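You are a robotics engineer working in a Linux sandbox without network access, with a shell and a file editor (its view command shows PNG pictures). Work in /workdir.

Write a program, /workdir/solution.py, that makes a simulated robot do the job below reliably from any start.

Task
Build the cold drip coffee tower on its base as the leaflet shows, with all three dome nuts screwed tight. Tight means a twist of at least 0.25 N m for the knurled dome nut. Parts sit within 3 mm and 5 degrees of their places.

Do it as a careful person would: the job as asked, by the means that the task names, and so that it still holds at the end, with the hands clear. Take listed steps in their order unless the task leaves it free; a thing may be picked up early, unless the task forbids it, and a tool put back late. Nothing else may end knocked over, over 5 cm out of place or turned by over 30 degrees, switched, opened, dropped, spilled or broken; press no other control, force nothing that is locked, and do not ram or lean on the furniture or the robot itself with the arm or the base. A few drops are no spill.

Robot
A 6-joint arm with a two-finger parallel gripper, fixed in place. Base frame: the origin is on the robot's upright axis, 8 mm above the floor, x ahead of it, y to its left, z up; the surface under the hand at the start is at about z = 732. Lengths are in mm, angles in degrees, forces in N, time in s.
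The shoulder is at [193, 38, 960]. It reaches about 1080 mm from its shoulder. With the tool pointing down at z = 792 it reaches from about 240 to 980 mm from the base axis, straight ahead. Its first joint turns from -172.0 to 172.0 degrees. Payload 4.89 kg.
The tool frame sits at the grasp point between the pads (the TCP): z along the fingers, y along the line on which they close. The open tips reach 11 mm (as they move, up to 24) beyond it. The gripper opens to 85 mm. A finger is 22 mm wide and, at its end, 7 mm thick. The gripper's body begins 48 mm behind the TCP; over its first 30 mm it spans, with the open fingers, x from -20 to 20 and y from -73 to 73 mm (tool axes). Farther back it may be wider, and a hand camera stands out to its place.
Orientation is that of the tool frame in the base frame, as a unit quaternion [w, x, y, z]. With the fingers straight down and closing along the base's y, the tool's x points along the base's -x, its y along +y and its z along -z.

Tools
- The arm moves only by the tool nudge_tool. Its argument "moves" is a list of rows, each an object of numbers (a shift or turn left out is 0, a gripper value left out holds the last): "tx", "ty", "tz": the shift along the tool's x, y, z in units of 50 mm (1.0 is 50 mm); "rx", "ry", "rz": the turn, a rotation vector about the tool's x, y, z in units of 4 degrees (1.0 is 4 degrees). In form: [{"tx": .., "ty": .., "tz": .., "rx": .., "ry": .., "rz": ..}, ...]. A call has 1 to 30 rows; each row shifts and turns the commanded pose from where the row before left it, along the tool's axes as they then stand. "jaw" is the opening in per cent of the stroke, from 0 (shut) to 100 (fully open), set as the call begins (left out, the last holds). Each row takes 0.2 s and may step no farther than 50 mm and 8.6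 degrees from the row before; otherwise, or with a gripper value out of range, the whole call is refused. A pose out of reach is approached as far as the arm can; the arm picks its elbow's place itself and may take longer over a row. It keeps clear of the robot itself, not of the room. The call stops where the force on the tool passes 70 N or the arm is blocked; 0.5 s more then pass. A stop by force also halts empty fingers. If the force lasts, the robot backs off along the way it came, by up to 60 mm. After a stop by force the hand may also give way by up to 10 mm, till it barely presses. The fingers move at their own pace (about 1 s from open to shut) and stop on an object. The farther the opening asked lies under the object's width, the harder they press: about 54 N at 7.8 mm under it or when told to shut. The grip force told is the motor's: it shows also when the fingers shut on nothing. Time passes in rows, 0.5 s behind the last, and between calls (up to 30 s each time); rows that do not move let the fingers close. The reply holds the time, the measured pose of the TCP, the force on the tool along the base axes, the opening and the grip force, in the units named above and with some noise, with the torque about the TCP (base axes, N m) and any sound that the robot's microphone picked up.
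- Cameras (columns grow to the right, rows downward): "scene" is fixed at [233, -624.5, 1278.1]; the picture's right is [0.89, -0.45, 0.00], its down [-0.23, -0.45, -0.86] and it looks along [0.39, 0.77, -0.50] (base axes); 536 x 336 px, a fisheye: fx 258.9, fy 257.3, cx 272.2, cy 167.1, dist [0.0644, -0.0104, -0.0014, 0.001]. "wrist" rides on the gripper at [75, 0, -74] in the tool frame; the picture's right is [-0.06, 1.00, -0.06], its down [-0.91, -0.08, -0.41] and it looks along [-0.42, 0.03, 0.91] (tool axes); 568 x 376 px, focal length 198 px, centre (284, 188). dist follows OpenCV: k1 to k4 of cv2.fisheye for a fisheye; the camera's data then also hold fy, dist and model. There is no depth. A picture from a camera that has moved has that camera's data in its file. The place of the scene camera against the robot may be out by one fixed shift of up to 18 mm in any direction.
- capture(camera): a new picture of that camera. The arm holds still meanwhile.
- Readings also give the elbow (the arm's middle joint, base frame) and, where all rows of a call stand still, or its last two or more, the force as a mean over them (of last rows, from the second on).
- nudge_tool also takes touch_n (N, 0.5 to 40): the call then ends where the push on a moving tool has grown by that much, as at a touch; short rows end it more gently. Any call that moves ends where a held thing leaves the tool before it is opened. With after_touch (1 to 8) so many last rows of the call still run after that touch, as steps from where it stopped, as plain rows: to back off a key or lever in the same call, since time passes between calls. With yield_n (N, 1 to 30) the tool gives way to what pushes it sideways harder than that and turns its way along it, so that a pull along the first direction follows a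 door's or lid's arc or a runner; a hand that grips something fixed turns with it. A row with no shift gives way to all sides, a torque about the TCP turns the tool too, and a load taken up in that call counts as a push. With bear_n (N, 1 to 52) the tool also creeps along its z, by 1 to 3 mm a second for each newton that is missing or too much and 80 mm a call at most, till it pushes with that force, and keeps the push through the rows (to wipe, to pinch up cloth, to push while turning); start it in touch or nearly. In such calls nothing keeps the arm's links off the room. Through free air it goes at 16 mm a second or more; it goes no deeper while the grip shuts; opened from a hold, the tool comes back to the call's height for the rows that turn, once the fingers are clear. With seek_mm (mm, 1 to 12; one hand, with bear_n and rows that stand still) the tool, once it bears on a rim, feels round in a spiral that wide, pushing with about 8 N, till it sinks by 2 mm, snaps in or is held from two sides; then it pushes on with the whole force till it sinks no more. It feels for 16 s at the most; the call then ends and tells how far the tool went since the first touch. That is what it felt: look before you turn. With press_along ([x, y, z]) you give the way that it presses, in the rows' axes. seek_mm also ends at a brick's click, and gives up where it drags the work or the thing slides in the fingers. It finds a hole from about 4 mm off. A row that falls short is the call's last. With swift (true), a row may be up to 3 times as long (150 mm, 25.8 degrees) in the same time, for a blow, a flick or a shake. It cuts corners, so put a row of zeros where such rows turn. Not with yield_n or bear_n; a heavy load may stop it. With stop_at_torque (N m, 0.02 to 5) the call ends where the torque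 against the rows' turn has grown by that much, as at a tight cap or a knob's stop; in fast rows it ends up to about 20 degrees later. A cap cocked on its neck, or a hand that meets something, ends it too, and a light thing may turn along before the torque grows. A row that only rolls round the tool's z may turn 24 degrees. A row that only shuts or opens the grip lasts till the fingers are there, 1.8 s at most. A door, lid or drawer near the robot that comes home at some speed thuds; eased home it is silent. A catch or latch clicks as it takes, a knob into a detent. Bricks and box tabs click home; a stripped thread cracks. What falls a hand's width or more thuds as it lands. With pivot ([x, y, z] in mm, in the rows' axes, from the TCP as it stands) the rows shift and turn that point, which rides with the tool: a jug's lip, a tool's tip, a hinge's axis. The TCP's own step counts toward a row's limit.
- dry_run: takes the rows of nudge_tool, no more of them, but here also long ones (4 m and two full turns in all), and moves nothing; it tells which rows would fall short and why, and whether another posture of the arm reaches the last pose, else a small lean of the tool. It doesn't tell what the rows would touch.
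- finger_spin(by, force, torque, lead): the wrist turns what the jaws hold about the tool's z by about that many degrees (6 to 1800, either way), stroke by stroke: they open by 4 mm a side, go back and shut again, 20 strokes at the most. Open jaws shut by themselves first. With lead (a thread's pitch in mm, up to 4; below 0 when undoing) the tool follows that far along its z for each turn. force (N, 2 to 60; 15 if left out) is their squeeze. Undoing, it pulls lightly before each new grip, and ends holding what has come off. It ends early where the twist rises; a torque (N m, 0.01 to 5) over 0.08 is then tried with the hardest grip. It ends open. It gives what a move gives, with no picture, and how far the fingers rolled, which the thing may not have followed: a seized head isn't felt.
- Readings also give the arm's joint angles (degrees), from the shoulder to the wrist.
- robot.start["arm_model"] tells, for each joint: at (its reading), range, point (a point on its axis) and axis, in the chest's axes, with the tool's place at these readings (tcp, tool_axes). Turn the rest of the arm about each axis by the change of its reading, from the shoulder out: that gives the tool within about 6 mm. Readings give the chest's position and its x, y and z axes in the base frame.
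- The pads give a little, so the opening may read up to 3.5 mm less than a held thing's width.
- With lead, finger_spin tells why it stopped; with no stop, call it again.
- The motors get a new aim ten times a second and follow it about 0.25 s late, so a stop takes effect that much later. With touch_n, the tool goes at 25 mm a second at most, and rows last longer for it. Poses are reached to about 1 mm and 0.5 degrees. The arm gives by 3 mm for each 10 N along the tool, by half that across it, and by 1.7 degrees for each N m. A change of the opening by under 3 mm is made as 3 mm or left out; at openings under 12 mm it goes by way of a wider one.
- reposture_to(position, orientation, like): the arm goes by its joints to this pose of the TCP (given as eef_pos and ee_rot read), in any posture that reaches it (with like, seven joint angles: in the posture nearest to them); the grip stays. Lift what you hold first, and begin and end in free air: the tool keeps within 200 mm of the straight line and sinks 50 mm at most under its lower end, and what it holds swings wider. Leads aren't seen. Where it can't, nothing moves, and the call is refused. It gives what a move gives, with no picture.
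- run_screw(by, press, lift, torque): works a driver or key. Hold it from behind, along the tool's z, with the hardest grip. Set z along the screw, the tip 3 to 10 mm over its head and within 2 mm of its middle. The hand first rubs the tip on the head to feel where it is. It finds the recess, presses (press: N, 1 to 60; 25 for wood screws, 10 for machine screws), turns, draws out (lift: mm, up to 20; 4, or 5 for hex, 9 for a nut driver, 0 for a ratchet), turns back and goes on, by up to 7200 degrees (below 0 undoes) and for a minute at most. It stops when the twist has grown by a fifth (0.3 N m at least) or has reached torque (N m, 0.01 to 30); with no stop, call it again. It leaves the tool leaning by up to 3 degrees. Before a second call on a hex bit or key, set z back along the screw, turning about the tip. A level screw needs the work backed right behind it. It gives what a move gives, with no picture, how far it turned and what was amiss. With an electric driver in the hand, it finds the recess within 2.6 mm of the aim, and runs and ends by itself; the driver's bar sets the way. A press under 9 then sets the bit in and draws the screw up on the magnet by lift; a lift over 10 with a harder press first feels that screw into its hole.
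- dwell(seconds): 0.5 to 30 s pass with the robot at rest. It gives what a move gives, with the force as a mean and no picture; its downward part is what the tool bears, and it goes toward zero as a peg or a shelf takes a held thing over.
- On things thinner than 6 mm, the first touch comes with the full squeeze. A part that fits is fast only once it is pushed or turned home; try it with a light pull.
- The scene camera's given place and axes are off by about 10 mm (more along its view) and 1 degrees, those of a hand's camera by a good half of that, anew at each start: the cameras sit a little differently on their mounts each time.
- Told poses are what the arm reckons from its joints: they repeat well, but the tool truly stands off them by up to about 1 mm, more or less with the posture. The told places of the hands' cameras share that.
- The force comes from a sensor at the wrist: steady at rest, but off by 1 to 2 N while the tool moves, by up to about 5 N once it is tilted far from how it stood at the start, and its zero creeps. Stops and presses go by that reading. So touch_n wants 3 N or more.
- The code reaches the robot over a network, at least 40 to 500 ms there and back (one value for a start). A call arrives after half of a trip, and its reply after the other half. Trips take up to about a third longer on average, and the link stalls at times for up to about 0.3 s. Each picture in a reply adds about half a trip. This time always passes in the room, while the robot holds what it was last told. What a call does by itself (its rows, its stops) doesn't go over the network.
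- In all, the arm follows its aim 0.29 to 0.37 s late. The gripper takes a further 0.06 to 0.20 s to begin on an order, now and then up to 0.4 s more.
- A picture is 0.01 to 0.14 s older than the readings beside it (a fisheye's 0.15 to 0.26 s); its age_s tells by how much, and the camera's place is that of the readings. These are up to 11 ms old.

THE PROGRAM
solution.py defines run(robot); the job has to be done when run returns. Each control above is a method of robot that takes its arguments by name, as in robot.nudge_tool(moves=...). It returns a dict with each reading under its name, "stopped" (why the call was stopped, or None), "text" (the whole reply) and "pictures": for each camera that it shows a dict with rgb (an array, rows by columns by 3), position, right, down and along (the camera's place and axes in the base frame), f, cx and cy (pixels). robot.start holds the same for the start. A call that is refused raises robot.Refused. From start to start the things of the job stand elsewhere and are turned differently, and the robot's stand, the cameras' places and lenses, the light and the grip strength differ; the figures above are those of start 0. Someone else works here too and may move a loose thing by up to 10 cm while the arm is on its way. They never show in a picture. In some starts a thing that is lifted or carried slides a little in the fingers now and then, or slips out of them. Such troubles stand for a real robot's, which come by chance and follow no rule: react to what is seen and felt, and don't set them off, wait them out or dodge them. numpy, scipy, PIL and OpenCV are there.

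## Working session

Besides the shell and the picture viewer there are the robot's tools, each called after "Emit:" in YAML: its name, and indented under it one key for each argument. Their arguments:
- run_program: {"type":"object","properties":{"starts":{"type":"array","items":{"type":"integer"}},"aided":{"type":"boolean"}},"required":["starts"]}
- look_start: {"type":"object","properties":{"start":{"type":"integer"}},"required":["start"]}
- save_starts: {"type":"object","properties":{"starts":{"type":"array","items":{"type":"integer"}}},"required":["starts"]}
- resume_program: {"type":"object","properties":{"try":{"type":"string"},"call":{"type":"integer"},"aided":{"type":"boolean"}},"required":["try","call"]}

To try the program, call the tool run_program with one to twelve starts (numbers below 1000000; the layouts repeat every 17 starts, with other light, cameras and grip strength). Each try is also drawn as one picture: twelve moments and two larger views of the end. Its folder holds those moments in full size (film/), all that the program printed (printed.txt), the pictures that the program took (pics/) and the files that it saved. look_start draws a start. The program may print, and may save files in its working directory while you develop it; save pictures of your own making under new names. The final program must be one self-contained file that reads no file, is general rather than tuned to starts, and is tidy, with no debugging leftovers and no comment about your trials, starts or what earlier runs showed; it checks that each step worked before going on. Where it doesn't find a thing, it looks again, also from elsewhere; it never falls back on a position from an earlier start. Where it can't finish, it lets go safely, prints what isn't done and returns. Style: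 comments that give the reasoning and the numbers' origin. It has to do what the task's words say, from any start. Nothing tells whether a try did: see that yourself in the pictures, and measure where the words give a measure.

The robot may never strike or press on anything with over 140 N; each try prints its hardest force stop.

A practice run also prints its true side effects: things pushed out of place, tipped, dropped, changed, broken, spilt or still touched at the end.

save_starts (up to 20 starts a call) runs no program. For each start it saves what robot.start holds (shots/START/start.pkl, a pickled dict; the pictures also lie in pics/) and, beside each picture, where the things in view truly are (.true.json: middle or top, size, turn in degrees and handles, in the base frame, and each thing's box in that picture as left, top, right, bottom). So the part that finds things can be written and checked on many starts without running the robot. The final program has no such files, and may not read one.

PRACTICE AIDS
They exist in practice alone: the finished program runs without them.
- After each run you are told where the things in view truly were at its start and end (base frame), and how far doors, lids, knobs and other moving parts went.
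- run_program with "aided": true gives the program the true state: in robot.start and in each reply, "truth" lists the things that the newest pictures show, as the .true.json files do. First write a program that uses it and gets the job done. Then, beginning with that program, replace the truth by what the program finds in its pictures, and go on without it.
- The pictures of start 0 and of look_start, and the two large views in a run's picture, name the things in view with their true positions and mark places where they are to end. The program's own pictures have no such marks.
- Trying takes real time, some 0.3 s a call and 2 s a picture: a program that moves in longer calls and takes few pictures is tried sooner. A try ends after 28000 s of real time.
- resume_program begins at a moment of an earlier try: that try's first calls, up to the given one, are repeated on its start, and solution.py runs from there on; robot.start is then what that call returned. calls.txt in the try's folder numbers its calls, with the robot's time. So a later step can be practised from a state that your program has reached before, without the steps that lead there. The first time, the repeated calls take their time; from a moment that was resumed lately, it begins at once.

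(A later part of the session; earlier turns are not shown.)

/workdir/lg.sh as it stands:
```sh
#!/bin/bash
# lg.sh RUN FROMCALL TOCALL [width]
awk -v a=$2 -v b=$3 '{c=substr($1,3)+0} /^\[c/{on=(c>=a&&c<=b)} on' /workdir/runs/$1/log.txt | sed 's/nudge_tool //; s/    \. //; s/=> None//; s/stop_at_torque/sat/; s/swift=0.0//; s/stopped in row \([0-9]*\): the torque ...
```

Emit:
run_program:
  starts: [37,49,52,54,55,56,57,58,59,60,61,62]
  aided: true

```text
start 37: the program ran to its end; ended at 1293 s after 552 calls; force stops 0; side effects: none; picture: runs/032_start37/film.png
truly, at the start (base frame, mm): drip flask middle [697.0, -463.0, 770.0], turned -168.0 degrees; tower shelf middle [1015.0, -157.0, 743.0], turned 35.0 degrees; tower shelf middle [891.0, -72.0, 743.0], turned -165.0 degrees; coffee cylinder middle [598.0, -480.0, 765.0], turned 16.0 degrees; ceramic filter middle [873.0, -213.0, 774.0], turned 96.0 degrees; drip spreader middle [726.0, -124.0, 746.0], turned -60.0 degrees; tower pillar middle [670.0, -345.0, 767.0], turned -120.0 degrees; tower pillar middle [638.0, -264.0, 767.0], turned -86.0 degrees; tower pillar middle [583.0, -327.0, 767.0], turned -172.0 degrees; water vessel middle [545.0, -430.0, 774.0], turned -154.0 degrees; tower lid middle [468.0, -307.0, 751.0], turned 122.0 degrees; knurled dome nut middle [940.0, -305.0, 748.0], turned -135.0 degrees; knurled dome nut middle [601.0, -158.0, 748.0], turned 129.0 degrees; knurled dome nut middle [524.0, -270.0, 748.0], turned 14.0 degrees
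truly, at the end (base frame, mm): drip flask middle [796.0, -352.0, 783.0], turned 149.0 degrees; tower shelf middle [782.0, -347.0, 918.0], turned 71.0 degrees; tower shelf middle [799.0, -367.0, 847.0], turned -169.0 degrees; coffee cylinder middle [796.0, -351.0, 847.0], turned 44.0 degrees; ceramic filter middle [796.0, -351.0, 859.0], turned 91.0 degrees; drip spreader middle [796.0, -351.0, 878.0], turned -64.0 degrees; tower pillar middle [735.0, -330.0, 883.0], turned -120.0 degrees; tower pillar middle [846.0, -310.0, 883.0], turned -72.0 degrees; tower pillar middle [808.0, -416.0, 883.0], turned -163.0 degrees; water vessel middle [797.0, -353.0, 947.0], turned -139.0 degrees; tower lid middle [797.0, -353.0, 992.0], turned 134.0 degrees; knurled dome nut middle [735.0, -330.0, 935.0], turned 139.0 degrees; knurled dome nut middle [808.0, -416.0, 935.0], turned 9.0 degrees; knurled dome nut middle [846.0, -310.0, 935.0], turned -119.0 degrees; tower base middle [796.0, -352.0, 837.0], turned -169.0 degrees; drip tower leaflet middle [987.0, -491.0, 876.0], turned -147.0 degrees
The tower is built.
built 14 calls 552 pics 153 clock 1293 cpu 77 MB 390

start 49: the program ran to its end; ended at 1570 s after 763 calls; force stops 0; side effects: none; picture: runs/032_start49/film.png
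truly, at the start (base frame, mm): drip flask middle [707.0, -221.0, 772.0], turned 138.0 degrees; tower shelf middle [1072.0, 71.0, 743.0], turned -39.0 degrees; tower shelf middle [923.0, 172.0, 743.0], turned -115.0 degrees; coffee cylinder middle [905.0, -357.0, 767.0], turned 128.0 degrees; ceramic filter middle [882.0, 40.0, 777.0], turned 174.0 degrees; drip spreader middle [799.0, -174.0, 746.0], turned -70.0 degrees; tower pillar middle [804.0, 64.0, 769.0], turned 68.0 degrees; tower pillar middle [690.0, -13.0, 769.0], turned -38.0 degrees; tower pillar middle [611.0, -88.0, 769.0], turned -162.0 degrees; water vessel middle [829.0, -259.0, 777.0], turned -37.0 degrees; tower lid middle [662.0, -143.0, 752.0], turned 50.0 degrees; knurled dome nut middle [1062.0, -85.0, 749.0], turned 134.0 degrees; knurled dome nut middle [595.0, -181.0, 749.0], turned 82.0 degrees; knurled dome nut middle [784.0, -11.0, 749.0], turned 20.0 degrees
truly, at the end (base frame, mm): drip flask middle [827.0, -208.0, 787.0], turned 130.0 degrees; tower shelf middle [839.0, -218.0, 935.0], turned -125.0 degrees; tower shelf middle [810.0, -215.0, 858.0], turned 115.0 degrees; coffee cylinder middle [827.0, -207.0, 858.0], turned 115.0 degrees; ceramic filter middle [827.0, -207.0, 871.0], turned 128.0 degrees; drip spreader middle [827.0, -206.0, 891.0], turned -88.0 degrees; tower pillar middle [832.0, -137.0, 897.0], turned 16.0 degrees; tower pillar middle [760.0, -238.0, 897.0], turned 157.0 degrees; water vessel middle [826.0, -208.0, 967.0], turned -32.0 degrees; tower lid middle [826.0, -208.0, 1017.0], turned 55.0 degrees; knurled dome nut middle [832.0, -137.0, 954.0], turned 12.0 degrees; knurled dome nut middle [761.0, -238.0, 954.0], turned 45.0 degrees; knurled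 dome nut middle [884.0, -249.0, 954.0], turned -17.0 degrees; tower base middle [825.0, -208.0, 847.0], turned -125.0 degrees
Setback: the coffee cylinder is not where it was seen
Setback: the dome nut does not go in
The tower is built.
built 14 calls 763 pics 218 clock 1570 cpu 126 MB 432

start 52: the program ran to its end; ended at 1820 s after 770 calls; force stops 0; side effects: none; picture: runs/032_start52/film.png
truly, at the start (base frame, mm): drip flask middle [735.0, -324.0, 773.0], turned 99.0 degrees; tower shelf middle [1001.0, 81.0, 747.0], turned 101.0 degrees; tower shelf middle [866.0, 122.0, 747.0], turned -134.0 degrees; coffee cylinder middle [652.0, -120.0, 769.0], turned -114.0 degrees; ceramic filter middle [550.0, -234.0, 777.0], turned 8.0 degrees; drip spreader middle [754.0, 52.0, 750.0], turned 68.0 degrees; tower pillar middle [830.0, 252.0, 771.0], turned 177.0 degrees; tower pillar middle [705.0, 41.0, 771.0], turned 158.0 degrees; tower pillar middle [796.0, -256.0, 771.0], turned 174.0 degrees; water vessel middle [602.0, -199.0, 778.0], turned -107.0 degrees; tower lid middle [509.0, -184.0, 755.0], turned 158.0 degrees; knurled dome nut middle [587.0, -53.0, 752.0], turned -12.0 degrees; knurled dome nut middle [513.0, -127.0, 752.0], turned -69.0 degrees; knurled dome nut middle [739.0, 158.0, 752.0], turned -9.0 degrees
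truly, at the end (base frame, mm): drip flask middle [824.0, -114.0, 787.0], turned 162.0 degrees; tower shelf middle [809.0, -109.0, 919.0], turned 71.0 degrees; tower shelf middle [827.0, -130.0, 850.0], turned -169.0 degrees; coffee cylinder middle [825.0, -115.0, 850.0], turned -133.0 degrees; drip spreader middle [825.0, -115.0, 880.0], turned 60.0 degrees; tower pillar middle [836.0, -177.0, 885.0], turned 139.0 degrees; tower pillar middle [872.0, -73.0, 885.0], turned 150.0 degrees; tower pillar middle [765.0, -93.0, 885.0], turned 168.0 degrees; water vessel middle [824.0, -114.0, 948.0], turned -91.0 degrees; tower lid middle [824.0, -114.0, 992.0], turned -175.0 degrees; knurled dome nut middle [873.0, -73.0, 936.0], turned -127.0 degrees; knurled dome nut middle [764.0, -94.0, 936.0], turned -113.0 degrees; knurled dome nut middle [836.0, -177.0, 936.0], turned -147.0 degrees; tower base middle [824.0, -115.0, 840.0], turned -169.0 degrees; drip tower leaflet middle [1056.0, -257.0, 870.0], turned -129.0 degrees
Setback: the coffee cylinder is not where it was seen
Setback: the dome nut does not go in
Setback: the dome nut has slipped out of the fingers
The tower is built.
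built 14 calls 770 pics 232 clock 1820 cpu 104 MB 425

start 54: the program ran to its end; ended at 1639 s after 824 calls; force stops 0; side effects: none; picture: runs/032_start54/film.png
truly, at the start (base frame, mm): drip flask middle [697.0, -463.0, 770.0], turned -168.0 degrees; tower shelf middle [1015.0, -157.0, 743.0], turned 35.0 degrees; tower shelf middle [891.0, -72.0, 743.0], turned -165.0 degrees; coffee cylinder middle [598.0, -480.0, 765.0], turned 16.0 degrees; ceramic filter middle [873.0, -213.0, 774.0], turned 96.0 degrees; drip spreader middle [726.0, -124.0, 746.0], turned -60.0 degrees; tower pillar middle [670.0, -345.0, 767.0], turned -120.0 degrees; tower pillar middle [638.0, -264.0, 767.0], turned -86.0 degrees; tower pillar middle [583.0, -327.0, 767.0], turned -172.0 degrees; water vessel middle [545.0, -430.0, 774.0], turned -154.0 degrees; tower lid middle [468.0, -307.0, 751.0], turned 122.0 degrees; knurled dome nut middle [940.0, -305.0, 748.0], turned -135.0 degrees; knurled dome nut middle [601.0, -158.0, 748.0], turned 129.0 degrees; knurled dome nut middle [524.0, -270.0, 748.0], turned 14.0 degrees; filter cup middle [384.0, -447.0, 762.0], turned -157.0 degrees; tasting glass middle [416.0, -537.0, 775.0], turned -129.0 degrees
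truly, at the end (base frame, mm): drip flask middle [819.0, -353.0, 783.0], turned 170.0 degrees; tower shelf middle [804.0, -353.0, 918.0], turned 91.0 degrees; tower shelf middle [828.0, -367.0, 847.0], turned -149.0 degrees; coffee cylinder middle [820.0, -353.0, 847.0], turned 70.0 degrees; drip spreader middle [820.0, -353.0, 878.0], turned -43.0 degrees; tower pillar middle [754.0, -354.0, 883.0], turned -99.0 degrees; tower pillar middle [851.0, -295.0, 883.0], turned -36.0 degrees; water vessel middle [820.0, -352.0, 947.0], turned -136.0 degrees; tower lid middle [821.0, -352.0, 992.0], turned 135.0 degrees; knurled dome nut middle [754.0, -354.0, 935.0], turned -88.0 degrees; knurled dome nut middle [853.0, -408.0, 935.0], turned 31.0 degrees; knurled dome nut middle [851.0, -296.0, 935.0], turned -118.0 degrees; tower base middle [819.0, -353.0, 837.0], turned -149.0 degrees; drip tower leaflet middle [987.0, -491.0, 876.0], turned -147.0 degrees
Setback: the fingers have lost the nut
Setback: stopped on the way: stopped in row 5: the held thing left the tool; the commanded pose is now the measured one
Setback: stopped on the way: stopped in row 6: the held thing left the tool; the commanded pose is now the measured one
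Setback: the base is no longer where it was
The tower is built.
built 14 calls 824 pics 256 clock 1639 cpu 160 MB 426

start 55: the program ran to its end; ended at 1223 s after 569 calls; force stops 0; side effects: none; picture: runs/032_start55/film.png
truly, at the start (base frame, mm): drip flask middle [838.0, -167.0, 767.0], turned -100.0 degrees; tower shelf middle [1014.0, 215.0, 739.0], turned -135.0 degrees; tower shelf middle [836.0, 292.0, 739.0], turned -3.0 degrees; coffee cylinder middle [906.0, -193.0, 761.0], turned -160.0 degrees; ceramic filter middle [815.0, 148.0, 771.0], turned 116.0 degrees; drip spreader middle [768.0, -224.0, 742.0], turned 49.0 degrees; tower pillar middle [788.0, -50.0, 764.0], turned -140.0 degrees; tower pillar middle [672.0, -96.0, 764.0], turned -173.0 degrees; tower pillar middle [624.0, -49.0, 764.0], turned 121.0 degrees; water vessel middle [731.0, 29.0, 771.0], turned -44.0 degrees; tower lid middle [637.0, -191.0, 747.0], turned -79.0 degrees; knurled dome nut middle [752.0, 155.0, 744.0], turned -108.0 degrees; knurled dome nut middle [817.0, 82.0, 744.0], turned 78.0 degrees; knurled dome nut middle [588.0, -67.0, 744.0], turned 7.0 degrees
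truly, at the end (base frame, mm): drip flask middle [873.0, -14.0, 781.0], turned -126.0 degrees; tower shelf middle [886.0, -24.0, 920.0], turned -128.0 degrees; tower shelf middle [875.0, 2.0, 847.0], turned -8.0 degrees; coffee cylinder middle [872.0, -15.0, 847.0], turned -125.0 degrees; drip spreader middle [872.0, -15.0, 878.0], turned 83.0 degrees; tower pillar middle [811.0, -39.0, 883.0], turned -123.0 degrees; tower pillar middle [883.0, 52.0, 883.0], turned 147.0 degrees; water vessel middle [872.0, -15.0, 950.0], turned -40.0 degrees; tower lid middle [872.0, -14.0, 996.0], turned -53.0 degrees; knurled dome nut middle [882.0, 52.0, 938.0], turned -177.0 degrees; knurled dome nut middle [811.0, -39.0, 938.0], turned 67.0 degrees; knurled dome nut middle [926.0, -55.0, 938.0], turned -53.0 degrees; tower base middle [873.0, -14.0, 837.0], turned -128.0 degrees; drip tower leaflet middle [1175.0, -38.0, 860.0], turned -116.0 degrees
The tower is built.
built 14 calls 569 pics 153 clock 1223 cpu 66 MB 384

start 56: the program ran to its end; ended at 1224 s after 598 calls; force stops 0; side effects: none; picture: runs/032_start56/film.png
truly, at the start (base frame, mm): drip flask middle [764.0, -217.0, 783.0], turned -141.0 degrees; tower shelf middle [1045.0, 70.0, 755.0], turned 64.0 degrees; tower shelf middle [909.0, 196.0, 755.0], turned 43.0 degrees; coffee cylinder middle [552.0, -96.0, 778.0], turned 5.0 degrees; ceramic filter middle [685.0, -9.0, 787.0], turned -172.0 degrees; drip spreader middle [783.0, -321.0, 759.0], turned 124.0 degrees; tower pillar middle [673.0, -112.0, 780.0], turned -75.0 degrees; tower pillar middle [709.0, -153.0, 780.0], turned 96.0 degrees; tower pillar middle [709.0, 78.0, 780.0], turned -46.0 degrees; water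 vessel middle [608.0, -6.0, 788.0], turned -51.0 degrees; tower lid middle [668.0, -199.0, 764.0], turned -161.0 degrees; knurled dome nut middle [647.0, 46.0, 761.0], turned 90.0 degrees; knurled dome nut middle [732.0, 35.0, 761.0], turned 11.0 degrees; knurled dome nut middle [760.0, 140.0, 761.0], turned 42.0 degrees; tower base middle [830.0, -62.0, 854.0], turned -141.0 degrees
truly, at the end (base frame, mm): drip flask middle [829.0, -61.0, 797.0], turned -166.0 degrees; tower shelf middle [813.0, -64.0, 938.0], turned 99.0 degrees; tower shelf middle [813.0, -65.0, 864.0], turned 99.0 degrees; coffee cylinder middle [829.0, -62.0, 864.0], turned 31.0 degrees; ceramic filter middle [829.0, -62.0, 876.0], turned -177.0 degrees; drip spreader middle [829.0, -62.0, 896.0], turned 147.0 degrees; tower pillar middle [871.0, -114.0, 901.0], turned -70.0 degrees; tower pillar middle [762.0, -72.0, 901.0], turned 107.0 degrees; tower pillar middle [853.0, 2.0, 901.0], turned -48.0 degrees; water vessel middle [828.0, -62.0, 968.0], turned -56.0 degrees; tower lid middle [829.0, -62.0, 1015.0], turned -149.0 degrees; knurled dome nut middle [762.0, -73.0, 955.0], turned 162.0 degrees; knurled dome nut middle [872.0, -114.0, 955.0], turned -24.0 degrees; knurled dome nut middle [853.0, 1.0, 955.0], turned 8.0 degrees; tower base middle [829.0, -62.0, 854.0], turned -141.0 degrees; drip tower leaflet middle [1083.0, -216.0, 886.0], turned -136.0 degrees
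Setback: the flask is not where it was seen
The tower is built.
built 14 calls 598 pics 176 clock 1224 cpu 77 MB 445

start 57: the program ran to its end; ended at 1484 s after 611 calls; force stops 0; side effects: none; picture: runs/032_start57/film.png
truly, at the start (base frame, mm): drip flask middle [711.0, -183.0, 777.0], turned -153.0 degrees; tower shelf middle [1065.0, 126.0, 750.0], turned -158.0 degrees; tower shelf middle [893.0, 177.0, 750.0], turned -123.0 degrees; coffee cylinder middle [795.0, 97.0, 772.0], turned 19.0 degrees; ceramic filter middle [763.0, -244.0, 781.0], turned 63.0 degrees; drip spreader middle [874.0, -196.0, 753.0], turned 63.0 degrees; tower pillar middle [858.0, 288.0, 774.0], turned -98.0 degrees; tower pillar middle [680.0, -65.0, 774.0], turned 84.0 degrees; tower pillar middle [762.0, 149.0, 774.0], turned -39.0 degrees; water vessel middle [939.0, -374.0, 782.0], turned -21.0 degrees; tower lid middle [613.0, -128.0, 758.0], turned -4.0 degrees; knurled dome nut middle [693.0, 15.0, 755.0], turned -53.0 degrees; knurled dome nut middle [751.0, -119.0, 755.0], turned 10.0 degrees; knurled dome nut middle [847.0, 51.0, 755.0], turned 46.0 degrees; filter lid middle [570.0, -242.0, 757.0], turned -94.0 degrees; filter cup middle [678.0, -320.0, 768.0], turned -76.0 degrees
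truly, at the end (base frame, mm): drip flask middle [881.0, -64.0, 791.0], turned -89.0 degrees; tower shelf middle [885.0, -79.0, 929.0], turned -164.0 degrees; tower shelf middle [885.0, -80.0, 857.0], turned -164.0 degrees; coffee cylinder middle [881.0, -65.0, 857.0], turned 8.0 degrees; ceramic filter middle [881.0, -65.0, 869.0], turned 87.0 degrees; drip spreader middle [880.0, -65.0, 888.0], turned 32.0 degrees; tower pillar middle [898.0, -128.0, 893.0], turned -122.0 degrees; tower pillar middle [926.0, -16.0, 893.0], turned 100.0 degrees; tower pillar middle [816.0, -47.0, 893.0], turned -39.0 degrees; water vessel middle [881.0, -64.0, 959.0], turned -3.0 degrees; tower lid middle [880.0, -64.0, 1005.0], turned 10.0 degrees; knurled dome nut middle [927.0, -16.0, 946.0], turned -58.0 degrees; knurled dome nut middle [899.0, -128.0, 946.0], turned 9.0 degrees; knurled dome nut middle [816.0, -48.0, 946.0], turned 70.0 degrees; tower base middle [881.0, -64.0, 846.0], turned -164.0 degrees; drip tower leaflet middle [1167.0, -153.0, 877.0], turned -121.0 degrees
Setback: the flask is not where it was seen
The tower is built.
built 14 calls 611 pics 179 clock 1484 cpu 83 MB 443

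start 58: the program did not end by itself; ended at 814 s after 371 calls; force stops 0; side effects: tower nut2 is still touched; picture: runs/032_start58/film.png
truly, at the start (base frame, mm): drip flask middle [778.0, -195.0, 776.0], turned 127.0 degrees; tower shelf middle [986.0, 174.0, 750.0], turned 72.0 degrees; tower shelf middle [830.0, 245.0, 750.0], turned 163.0 degrees; coffee cylinder middle [661.0, -242.0, 771.0], turned 118.0 degrees; ceramic filter middle [516.0, -113.0, 779.0], turned -73.0 degrees; drip spreader middle [553.0, -152.0, 753.0], turned -23.0 degrees; tower pillar middle [768.0, 72.0, 773.0], turned 104.0 degrees; tower pillar middle [578.0, -28.0, 773.0], turned -1.0 degrees; tower pillar middle [753.0, 156.0, 773.0], turned -82.0 degrees; water vessel middle [632.0, 31.0, 780.0], turned -122.0 degrees; tower lid middle [695.0, -131.0, 758.0], turned -73.0 degrees; knurled dome nut middle [682.0, 154.0, 755.0], turned 70.0 degrees; knurled dome nut middle [848.0, 111.0, 755.0], turned 161.0 degrees; knurled dome nut middle [633.0, -79.0, 755.0], turned 28.0 degrees; filter cup middle [585.0, -305.0, 771.0], turned -134.0 degrees; filter lid middle [463.0, -255.0, 759.0], turned -106.0 degrees
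truly, at the end (base frame, mm): drip flask middle [813.0, -68.0, 789.0], turned 129.0 degrees; tower shelf middle [811.0, -54.0, 916.0], turned 9.0 degrees; tower shelf middle [802.0, -78.0, 849.0], turned 130.0 degrees; coffee cylinder middle [813.0, -69.0, 849.0], turned 124.0 degrees; ceramic filter middle [813.0, -69.0, 860.0], turned -70.0 degrees; drip spreader middle [813.0, -68.0, 878.0], turned -22.0 degrees; tower pillar middle [804.0, -8.0, 882.0], turned 102.0 degrees; tower pillar middle [766.0, -107.0, 882.0], turned -12.0 degrees; tower pillar middle [871.0, -90.0, 882.0], turned -101.0 degrees; water vessel middle [632.0, 31.0, 780.0], turned -122.0 degrees; tower lid middle [695.0, -131.0, 758.0], turned -73.0 degrees; knurled dome nut middle [682.0, 154.0, 755.0], turned 70.0 degrees; knurled dome nut middle [848.0, 111.0, 755.0], turned 161.0 degrees; knurled dome nut middle [871.0, -91.0, 933.0], turned -30.0 degrees; tower base middle [814.0, -69.0, 839.0], turned -111.0 degrees; drip tower leaflet middle [1039.0, -170.0, 888.0], turned -120.0 degrees
Setback: the shelf is not where it was seen

start 59: the program ran to its end; ended at 1149 s after 548 calls; force stops 0; side effects: none; picture: runs/032_start59/film.png
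truly, at the start (base frame, mm): drip flask middle [527.0, -751.0, 775.0], turned -147.0 degrees; tower shelf middle [774.0, -431.0, 747.0], turned 115.0 degrees; tower shelf middle [669.0, -309.0, 747.0], turned -128.0 degrees; coffee cylinder middle [303.0, -497.0, 770.0], turned -178.0 degrees; ceramic filter middle [402.0, -380.0, 779.0], turned -150.0 degrees; drip spreader middle [386.0, -633.0, 750.0], turned -149.0 degrees; tower pillar middle [852.0, -313.0, 772.0], turned -25.0 degrees; tower pillar middle [463.0, -574.0, 772.0], turned 41.0 degrees; tower pillar middle [338.0, -422.0, 772.0], turned -68.0 degrees; water vessel middle [505.0, -654.0, 779.0], turned 136.0 degrees; tower lid middle [308.0, -618.0, 755.0], turned -65.0 degrees; knurled dome nut middle [495.0, -286.0, 752.0], turned 56.0 degrees; knurled dome nut middle [501.0, -404.0, 752.0], turned -65.0 degrees; knurled dome nut middle [433.0, -417.0, 752.0], turned -144.0 degrees; tower base middle [614.0, -538.0, 846.0], turned -138.0 degrees
truly, at the end (base frame, mm): drip flask middle [615.0, -536.0, 789.0], turned -139.0 degrees; tower shelf middle [621.0, -520.0, 932.0], turned -19.0 degrees; tower shelf middle [625.0, -549.0, 857.0], turned -139.0 degrees; coffee cylinder middle [614.0, -536.0, 857.0], turned -159.0 degrees; tower pillar middle [659.0, -588.0, 894.0], turned -50.0 degrees; tower pillar middle [547.0, -549.0, 894.0], turned 37.0 degrees; tower pillar middle [637.0, -471.0, 894.0], turned -44.0 degrees; water vessel middle [614.0, -536.0, 962.0], turned 147.0 degrees; tower lid middle [615.0, -535.0, 1010.0], turned -40.0 degrees; knurled dome nut middle [547.0, -549.0, 950.0], turned -174.0 degrees; knurled dome nut middle [659.0, -588.0, 950.0], turned 80.0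 degrees; knurled dome nut middle [637.0, -472.0, 950.0], turned 14.0 degrees; tower base middle [615.0, -537.0, 846.0], turned -139.0 degrees; drip tower leaflet middle [816.0, -674.0, 875.0], turned -139.0 degrees
The tower is built.
built 14 calls 548 pics 153 clock 1149 cpu 74 MB 392

start 60: the program ran to its end; ended at 1377 s after 642 calls; force stops 0; side effects: none; picture: runs/032_start60/film.png
truly, at the start (base frame, mm): drip flask middle [675.0, -129.0, 779.0], turned 66.0 degrees; tower shelf middle [954.0, 75.0, 750.0], turned 30.0 degrees; tower shelf middle [795.0, 240.0, 750.0], turned -15.0 degrees; coffee cylinder middle [559.0, -52.0, 774.0], turned 67.0 degrees; ceramic filter middle [550.0, -216.0, 783.0], turned -105.0 degrees; drip spreader middle [498.0, -144.0, 753.0], turned -56.0 degrees; tower pillar middle [468.0, -86.0, 776.0], turned 128.0 degrees; tower pillar middle [669.0, 142.0, 776.0], turned -94.0 degrees; tower pillar middle [769.0, 110.0, 776.0], turned -42.0 degrees; water vessel middle [687.0, -229.0, 784.0], turned -144.0 degrees; tower lid middle [498.0, 4.0, 759.0], turned -14.0 degrees; knurled dome nut middle [558.0, 29.0, 756.0], turned -124.0 degrees; knurled dome nut middle [605.0, -15.0, 756.0], turned -8.0 degrees; knurled dome nut middle [607.0, -139.0, 756.0], turned 49.0 degrees
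truly, at the end (base frame, mm): drip flask middle [802.0, -33.0, 794.0], turned 143.0 degrees; tower shelf middle [785.0, -28.0, 941.0], turned 76.0 degrees; tower shelf middle [814.0, -21.0, 864.0], turned -44.0 degrees; coffee cylinder middle [803.0, -34.0, 864.0], turned 64.0 degrees; ceramic filter middle [803.0, -34.0, 877.0], turned -80.0 degrees; drip spreader middle [803.0, -34.0, 897.0], turned -31.0 degrees; tower pillar middle [821.0, -102.0, 902.0], turned 130.0 degrees; tower pillar middle [851.0, 18.0, 902.0], turned -106.0 degrees; tower pillar middle [733.0, -15.0, 902.0], turned -50.0 degrees; water vessel middle [803.0, -32.0, 973.0], turned -121.0 degrees; tower lid middle [803.0, -32.0, 1022.0], turned -9.0 degrees; knurled dome nut middle [822.0, -101.0, 960.0], turned -127.0 degrees; knurled dome nut middle [733.0, -16.0, 960.0], turned 31.0 degrees; knurled dome nut middle [852.0, 18.0, 960.0], turned 72.0 degrees; tower base middle [802.0, -33.0, 853.0], turned -164.0 degrees; drip tower leaflet middle [973.0, -250.0, 879.0], turned -125.0 degrees
Setback: the dome nut is not where it was seen
Setback: stopped on the way: stopped in row 5: the held thing left the tool; the commanded pose is now the measured one
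Setback: the water vessel has slipped out of the fingers
The tower is built.
built 14 calls 642 pics 200 clock 1377 cpu 97 MB 424

start 61: the program ran to its end; ended at 1144 s after 552 calls; force stops 0; side effects: none; picture: runs/032_start61/film.png
truly, at the start (base frame, mm): drip flask middle [667.0, -35.0, 772.0], turned 131.0 degrees; tower shelf middle [947.0, 170.0, 746.0], turned -132.0 degrees; tower shelf middle [800.0, 307.0, 746.0], turned -73.0 degrees; coffee cylinder middle [648.0, -200.0, 767.0], turned 56.0 degrees; ceramic filter middle [796.0, -155.0, 775.0], turned -160.0 degrees; drip spreader middle [668.0, 150.0, 749.0], turned -24.0 degrees; tower pillar middle [545.0, -6.0, 769.0], turned -155.0 degrees; tower pillar middle [524.0, 37.0, 769.0], turned 62.0 degrees; tower pillar middle [772.0, 170.0, 769.0], turned -62.0 degrees; water vessel middle [629.0, 73.0, 776.0], turned 26.0 degrees; tower lid middle [532.0, -71.0, 753.0], turned -179.0 degrees; knurled dome nut middle [692.0, -111.0, 751.0], turned -146.0 degrees; knurled dome nut middle [724.0, 158.0, 751.0], turned 114.0 degrees; knurled dome nut middle [564.0, -161.0, 751.0], turned 23.0 degrees
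truly, at the end (base frame, mm): drip flask middle [844.0, 19.0, 785.0], turned 159.0 degrees; tower shelf middle [840.0, 5.0, 916.0], turned 169.0 degrees; tower shelf middle [858.0, 25.0, 847.0], turned -71.0 degrees; coffee cylinder middle [843.0, 20.0, 847.0], turned 99.0 degrees; drip spreader middle [843.0, 20.0, 877.0], turned -24.0 degrees; tower pillar middle [831.0, -42.0, 881.0], turned -142.0 degrees; tower pillar middle [795.0, 61.0, 881.0], turned 65.0 degrees; water vessel middle [844.0, 20.0, 944.0], turned 23.0 degrees; tower lid middle [844.0, 20.0, 987.0], turned -161.0 degrees; knurled dome nut middle [903.0, 40.0, 932.0], turned 125.0 degrees; knurled dome nut middle [831.0, -43.0, 932.0], turned 0.0 degrees; knurled dome nut middle [796.0, 61.0, 932.0], turned -59.0 degrees; tower base middle [843.0, 19.0, 837.0], turned -71.0 degrees; drip tower leaflet middle [1025.0, -142.0, 881.0], turned -116.0 degrees
The tower is built.
built 14 calls 552 pics 151 clock 1144 cpu 67 MB 388

start 62: the program ran to its end; ended at 1297 s after 569 calls; force stops 0; side effects: none; picture: runs/032_start62/film.png
truly, at the start (base frame, mm): drip flask middle [795.0, -220.0, 774.0], turned 17.0 degrees; tower shelf middle [1077.0, -17.0, 747.0], turned 70.0 degrees; tower shelf middle [959.0, 98.0, 747.0], turned -121.0 degrees; coffee cylinder middle [881.0, -321.0, 769.0], turned 131.0 degrees; ceramic filter middle [699.0, -77.0, 778.0], turned -69.0 degrees; drip spreader middle [648.0, -221.0, 750.0], turned -119.0 degrees; tower pillar middle [889.0, 181.0, 771.0], turned 61.0 degrees; tower pillar middle [747.0, -121.0, 771.0], turned 162.0 degrees; tower pillar middle [906.0, -12.0, 771.0], turned 37.0 degrees; water vessel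 middle [683.0, -333.0, 779.0], turned -118.0 degrees; tower lid middle [830.0, 56.0, 755.0], turned 177.0 degrees; knurled dome nut middle [680.0, -179.0, 752.0], turned -143.0 degrees; knurled dome nut middle [826.0, -99.0, 752.0], turned -89.0 degrees; knurled dome nut middle [1031.0, 219.0, 752.0], turned -139.0 degrees; filter lid middle [516.0, -285.0, 754.0], turned -81.0 degrees; filter cup middle [571.0, -405.0, 765.0], turned -163.0 degrees
truly, at the end (base frame, mm): drip flask middle [815.0, -243.0, 789.0], turned 8.0 degrees; tower shelf middle [813.0, -226.0, 928.0], turned 7.0 degrees; tower shelf middle [830.0, -250.0, 855.0], turned -112.0 degrees; coffee cylinder middle [815.0, -244.0, 855.0], turned -179.0 degrees; drip spreader middle [815.0, -244.0, 887.0], turned -161.0 degrees; tower pillar middle [806.0, -176.0, 892.0], turned 32.0 degrees; tower pillar middle [877.0, -268.0, 892.0], turned 157.0 degrees; tower pillar middle [762.0, -284.0, 892.0], turned 16.0 degrees; water vessel middle [815.0, -242.0, 959.0], turned -108.0 degrees; tower lid middle [815.0, -242.0, 1005.0], turned 151.0 degrees; knurled dome nut middle [877.0, -268.0, 946.0], turned -131.0 degrees; knurled dome nut middle [805.0, -176.0, 946.0], turned -109.0 degrees; knurled dome nut middle [761.0, -284.0, 946.0], turned -163.0 degrees; tower base middle [815.0, -243.0, 845.0], turned -112.0 degrees
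The tower is built.
built 14 calls 569 pics 154 clock 1296 cpu 66 MB 387
```

```bash
cd /workdir; for d in 032_start58 029_start37 029_start44; do echo == $d; ls -la --time-style=full-iso runs/$d | head -12; cat runs/$d/printed.txt; tail -8 runs/$d/calls.txt; ls runs/$d/pics | tail -2; done; free -m; dmesg 2>/dev/null | tail -5
```

```text
== 032_start58
total 1512
drwxr-xr-x   4 agent agent    4096 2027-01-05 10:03:56.284835189 +0000 .
drwxr-xr-x 113 agent agent    4096 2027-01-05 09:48:36.569841962 +0000 ..
-rw-r--r--   1 agent agent    7990 1970-01-01 00:00:00.000000000 +0000 calls.txt
drwxr-xr-x   2 agent agent    4096 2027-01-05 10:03:56.248835188 +0000 film
-rw-r--r--   1 agent agent 1407434 1970-01-01 00:00:00.000000000 +0000 film.png
drwxr-xr-x   2 agent agent   12288 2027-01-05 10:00:49.653878410 +0000 pics
-rw-r--r--   1 agent agent      44 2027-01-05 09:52:50.952803382 +0000 printed.txt
-rw-r--r--   1 agent agent  102335 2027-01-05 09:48:36.255921654 +0000 solution.py
Setback: the shelf is not where it was seen
364 786.6 s nudge_tool
365 791.8 s nudge_tool
366 797.0 s nudge_tool
367 798.9 s nudge_tool
368 802.9 s nudge_tool
369 807.4 s nudge_tool
370 809.7 s nudge_tool
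371 813.6 s nudge_tool
397_wrist.json
397_wrist.png
== 029_start37
total 1756
drwxr-xr-x   4 agent agent    4096 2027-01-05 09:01:08.644655073 +0000 .
drwxr-xr-x 113 agent agent    4096 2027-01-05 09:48:36.569841962 +0000 ..
-rw-r--r--   1 agent agent    6154 1970-01-01 00:00:00.000000000 +0000 calls.txt
drwxr-xr-x   2 agent agent    4096 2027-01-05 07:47:58.636445203 +0000 film
-rw-r--r--   1 agent agent 1657436 1970-01-01 00:00:00.000000000 +0000 film.png
-rw-r--r--   1 agent agent       0 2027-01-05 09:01:08.644655073 +0000 log.txt
drwxr-xr-x   2 agent agent   12288 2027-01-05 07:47:33.454212762 +0000 pics
-rw-r--r--   1 agent agent     230 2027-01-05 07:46:39.356441413 +0000 printed.txt
-rw-r--r--   1 agent agent   98771 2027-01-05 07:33:46.671433352 +0000 solution.py
Setback: the flask can't be taken where it is
Setback: the flask can't be taken where it is
Setback: the flask can't be taken where it is
Setback: the flask can't be taken where it is
Setback: the flask can't be taken where it is
285 802.5 s nudge_tool
286 802.9 s capture
287 806.8 s nudge_tool
288 807.2 s capture
289 810.8 s nudge_tool
290 811.2 s capture
291 814.6 s nudge_tool
292 815.0 s capture
335_wrist.json
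335_wrist.png
== 029_start44
total 1684
drwxr-xr-x   4 agent agent    4096 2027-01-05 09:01:08.644655073 +0000 .
drwxr-xr-x 113 agent agent    4096 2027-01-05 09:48:36.569841962 +0000 ..
-rw-r--r--   1 agent agent    1675 1970-01-01 00:00:00.000000000 +0000 calls.txt
drwxr-xr-x   2 agent agent    4096 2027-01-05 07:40:17.288423147 +0000 film
-rw-r--r--   1 agent agent 1594724 1970-01-01 00:00:00.000000000 +0000 film.png
-rw-r--r--   1 agent agent       0 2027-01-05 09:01:08.644655073 +0000 log.txt
drwxr-xr-x   2 agent agent    4096 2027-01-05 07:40:02.526518108 +0000 pics
-rw-r--r--   1 agent agent      44 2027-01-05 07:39:20.712420443 +0000 printed.txt
-rw-r--r--   1 agent agent   98771 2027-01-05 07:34:24.423018636 +0000 solution.py
Setback: the flask is not where it was seen
77 185.7 s nudge_tool
78 185.9 s capture
79 189.5 s nudge_tool
80 189.7 s capture
81 193.0 s nudge_tool
82 193.2 s capture
83 196.4 s nudge_tool
84 196.6 s capture
105_wrist.json
105_wrist.png
               total        used        free      shared  buff/cache   available
Mem:            3983         369        3535          13         317        3614
Swap:              0           0           0
```

```bash
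cd /workdir && ./lg.sh 032_start49 528 566 160 | grep -v "MARK\|seen?\|moves=[345] ->"; echo; ./lg.sh 032_start52 395 432 160 | grep -v "MARK\|seen?\|moves=[345] ->"
```

```text
[c529 p155 t1130] moves=20 -> [1051.0 -69.2 895.7] F [-0.4 -1.9 1.8] T [0.41 -0.01 0.15] o 44.1 0.0 
[c530 p156 t1130] locate => dome nut@[1061.91 -84.85 736.56] lean0.0 err[-0.1 0.1 -0.4] tilt0 
[c530 p156 t1130] forget_gone => () 
[c531 p156 t1132] moves=6 -> [1056.1 -76.8 791.3] F [-0.4 -2.3 1.6] T [0.47 -0.02 0.19] o 44.1 0.0 
[c532 p156 t1134] moves=7 touch_n=5.0 -> [1056.8 -77.0 762.1] F [-0.2 -2.3 2.0] T [0.48 -0.01 0.16] o 44.1 0.0 
[c533 p157 t1134] locate => dome nut@[1061.96 -85.43 736.16] lean0.0 err[-0. -0.4 -0.8] tilt0 
[c534 p157 t1136] moves=2 jaw=0.0 -> [1056.8 -76.9 762.4] F [-0.3 -2.6 3.3] T [0.41 -0.06 0.14] o 26.2 42.8 
[c536 p158 t1138] moves=8 -> [1056.3 -77.4 792.6] F [-0.4 -2.1 0.6] T [0.42 -0.05 0.17] o 26.2 42.3 
[c537 p159 t1138] check_hold dome nut@[1061.91 -85.35 766.76] lean0.0 err[-0.1 -0.4 -0.2] tilt0 m0.85 intool [-14.4 -0. 23.6]
[c537 p159 t1138] take => True grip(h125 t-52 w26.3)
[c538 p159 t1145] moves=30 -> [836.6 -128.3 1008.0] F [0.4 -1.6 3.5] T [0.59 -0.18 -0.07] o 26.2 42.7 
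[c539 p160 t1145] check_hold dome nut@[ 832.42 -137.16 982.18] lean0.2 err[-0.6 -0.2 0.2] tilt0 m0.98 intool [-14.4 -0. 23.6]
[c539 p160 t1145] recheck_base => True base@[ 825.83 -208.85 736.55] lean0.0 yaw-35.52 err[ 0.8 0.1 -0.5] tilt0 m0.86
[c541 p161 t1147] check_hold dome nut@[ 833.36 -137.62 966.48] lean0.2 err[-0.6 -0.6 0.5] tilt0 m0.98 intool [-14.4 -0. 23.6]
[c541 p161 t1147] recheck_base => True base@[ 825.97 -209.31 736.55] lean0.0 yaw-35.67 err[ 1. -0.3 -0.5] tilt0 m0.85
[c546 p161 t1155] moves=9 touch_n=5.0 -> [837.2 -129.7 982.9] F [0.2 -2.0 4.3] T [0.61 -0.22 -0.07] o 26.2 42.6 TOUCH 7
[c546 p161 t1155] lower => 15.70 
[c548 p162 t1156] check_hold dome nut@[ 832.96 -138.82 966.68] lean0.2 err[-0. -0.8 0.7] tilt0 m0.99 intool [-14.4 -0. 23.6]
[c548 p162 t1156] recheck_base => True base@[ 826.15 -209.59 736.55] lean0.0 yaw-35.92 err[ 1.2 -0.6 -0.4] tilt0 m0.84
[c550 p162 t1160] moves=9 touch_n=5.0 -> [837.7 -129.2 982.8] F [0.6 -1.7 5.1] T [0.64 -0.24 -0.08] o 26.2 42.9 TOUCH 6
[c550 p162 t1160] lower => 15.60 
[c552 p163 t1161] check_hold dome nut@[ 833.22 -137.96 966.58] lean0.2 err[-0.8 0. 0.6] tilt0 m0.99 intool [-14.4 -0. 23.6]
[c552 p163 t1161] recheck_base => True base@[ 826.43 -209.4 736.55] lean0.0 yaw-36.17 err[ 1.4 -0.4 -0.4] tilt0 m0.83
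[c557 p163 t1169] moves=9 touch_n=5.0 -> [838.8 -129.3 983.0] F [0.8 -1.7 5.1] T [0.65 -0.18 -0.1] o 26.2 42.2 TOUCH 6
[c557 p163 t1169] lower => 15.80 
[c559 p164 t1170] check_hold dome nut@[ 834.75 -138.18 966.78] lean0.2 err[-0.3 -0.2 -0.2] tilt0 m0.98 intool [-14.4 -0. 23.6]
[c559 p164 t1170] recheck_base => True base@[ 826.91 -209.41 736.55] lean0.0 yaw-36.34 err[ 1.9 -0.4 -0.4] tilt0 m0.81
[c564 p164 t1178] moves=9 touch_n=5.0 -> [839.4 -128.4 982.9] F [0.7 -2.0 4.6] T [0.64 -0.18 -0.11] o 26.2 42.9 TOUCH 7
[c564 p164 t1178] lower => 15.70 
[c566 p165 t1179] check_hold dome nut@[ 835.33 -137.21 967.11] lean0.3 err[-0.7 -0.2 0.1] tilt0 m0.95 intool [-14.4 -0. 23.6]
[c566 p165 t1179] recheck_base => True base@[ 826.83 -209.52 736.55] lean0.0 yaw-36.64 err[ 1.8 -0.5 -0.5] tilt0 m0.81

[c395 p131 t940] moves=2 jaw=46.47 -> [867.1 -70.2 1001.8] F [0.2 -0.1 0.7] T [0.03 0.08 0.02] o 38.6 0.0 
[c396 p131 t946] moves=23 -> [738.7 158.4 807.6] F [-0.4 -0.4 1.0] T [0.07 -0.04 0.01] o 38.6 0.0 
[c398 p132 t950] moves=13 -> [738.5 158.6 807.7] F [-0.1 -0.4 0.8] T [0.06 0.0 0.01] o 38.6 0.1 
[c399 p133 t950] locate => dome nut@[739.72 158.14 742.48] lean0.0 err[0.7 0.1 0.5] tilt0 
[c399 p133 t950] forget_gone => () 
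[c401 p133 t955] moves=7 touch_n=5.0 -> [740.0 157.9 768.4] F [-0.2 0.0 1.0] T [0.04 -0.02 0.01] o 38.6 0.0 
[c402 p134 t955] locate => dome nut@[739.68 158. 742.21] lean0.0 err[ 0.7 -0. 0.2] tilt0 
[c403 p134 t958] moves=2 jaw=0.0 -> [740.0 157.9 768.6] F [-0.2 -0.4 0.9] T [0.03 -0.03 0.01] o 22.6 45.7 
[c405 p135 t961] moves=8 -> [739.3 157.7 798.7] F [-0.1 0.0 -0.6] T [0.03 0.01 0.0] o 22.6 45.8 
[c406 p136 t961] check_hold dome nut@[739. 157.62 772.58] lean0.0 err[ 1. -0.4 0.6] tilt0 m0.73 intool [ 0.4 -0.1 26.1]
[c406 p136 t961] take => True grip(h8 t0 w23.5)
[c407 p136 t967] moves=22 -> [837.4 -175.6 989.3] F [-0.5 0.4 -0.2] T [-0.07 -0.05 0.0] o 22.6 46.0 
[c408 p137 t967] check_hold dome nut@[ 837. -175.54 963.67] lean0.3 err[ 0. -0.5 0.7] tilt0 m0.69 intool [ 0.5 -0.1 25.6]
[c408 p137 t967] recheck_base => True base@[ 825.16 -112.79 741.92] lean0.0 yaw41.35 err[ 0.2 0.2 -0.1] tilt0 m0.64
[c410 p138 t970] check_hold dome nut@[ 837.06 -175.63 948.67] lean0.3 err[ 0.1 -0.6 1.7] tilt0 m0.67 intool [ 0.5 -0.1 25.6]
[c410 p138 t970] recheck_base => True base@[ 825.33 -113.1 741.88] lean0.0 yaw41.61 err[ 0.3 -0.1 -0.1] tilt0 m0.71
[c412 p138 t975] moves=9 touch_n=5.0 -> [838.5 -175.8 960.9] F [-0.6 -0.2 4.8] T [0.05 0.03 0.01] o 22.6 46.1 
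[c413 p138 t976] moves=3 touch_n=5.0 -> [838.5 -175.8 960.9] F [0.3 -0.4 1.4] T [0.03 0.02 0.01] o 22.6 45.8 TOUCH 3
[c413 p138 t976] lower => 10.36 
[c415 p139 t978] check_hold dome nut@[ 838.31 -175.51 945.17] lean0.1 err[ 0.3 -0.5 1.2] tilt0 m0.62 intool [ 0.5 -0.1 25.6]
[c415 p139 t978] recheck_base => True base@[ 825.34 -113.39 741.89] lean0.0 yaw41.44 err[ 0.3 -0.4 -0.1] tilt0 m0.70
[c417 p139 t984] moves=9 touch_n=5.0 -> [838.5 -175.9 960.9] F [-1.1 -0.1 4.3] T [0.03 0.0 0.01] o 22.6 45.8 
[c418 p139 t985] moves=3 touch_n=5.0 -> [838.5 -175.9 960.9] F [-0.4 -0.3 1.7] T [0.03 -0.04 0.0] o 22.6 45.4 TOUCH 3
[c418 p139 t985] lower => 10.37 
[c420 p140 t987] check_hold dome nut@[ 838.2 -175.76 944.97] lean0.0 err[0.2 0.2 2. ] tilt0 m0.71 intool [ 0.5 -0.1 25.6]
[c420 p140 t987] recheck_base => True base@[ 825.32 -113.41 741.89] lean0.0 yaw41.54 err[ 0.3 -0.4 -0.1] tilt0 m0.67
[c422 p140 t992] moves=9 touch_n=5.0 -> [839.4 -176.0 964.2] F [-0.5 0.2 0.1] T [0.0 0.0 0.0] o 22.6 46.3 TOUCH 7
[c422 p140 t992] lower => 13.66 
[c424 p141 t993] check_hold dome nut@[ 839.7 -175.76 949.07] lean0.0 err[0.7 0.2 1.1] tilt0 m0.70 intool [ 0.5 -0.1 25.6]
[c424 p141 t993] recheck_base => True base@[ 825.14 -113.22 741.89] lean0.0 yaw41.43 err[ 0.1 -0.2 -0.1] tilt0 m0.69
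[c426 p141 t998] moves=9 touch_n=5.0 -> [839.2 -174.6 965.5] F [-0.1 -0.8 1.5] T [0.12 -0.03 0.02] o 22.6 45.3 TOUCH 6
[c426 p141 t998] lower => 14.95 
[c428 p142 t1000] check_hold dome nut@[ 838.6 -174.36 950.17] lean0.0 err[ 0.6 -0.4 2.2] tilt0 m0.72 intool [ 0.5 -0.1 25.6]
[c428 p142 t1000] recheck_base => True base@[ 825.19 -113.57 741.89] lean0.0 yaw41.50 err[ 0.2 -0.6 -0.1] tilt0 m0.69
```

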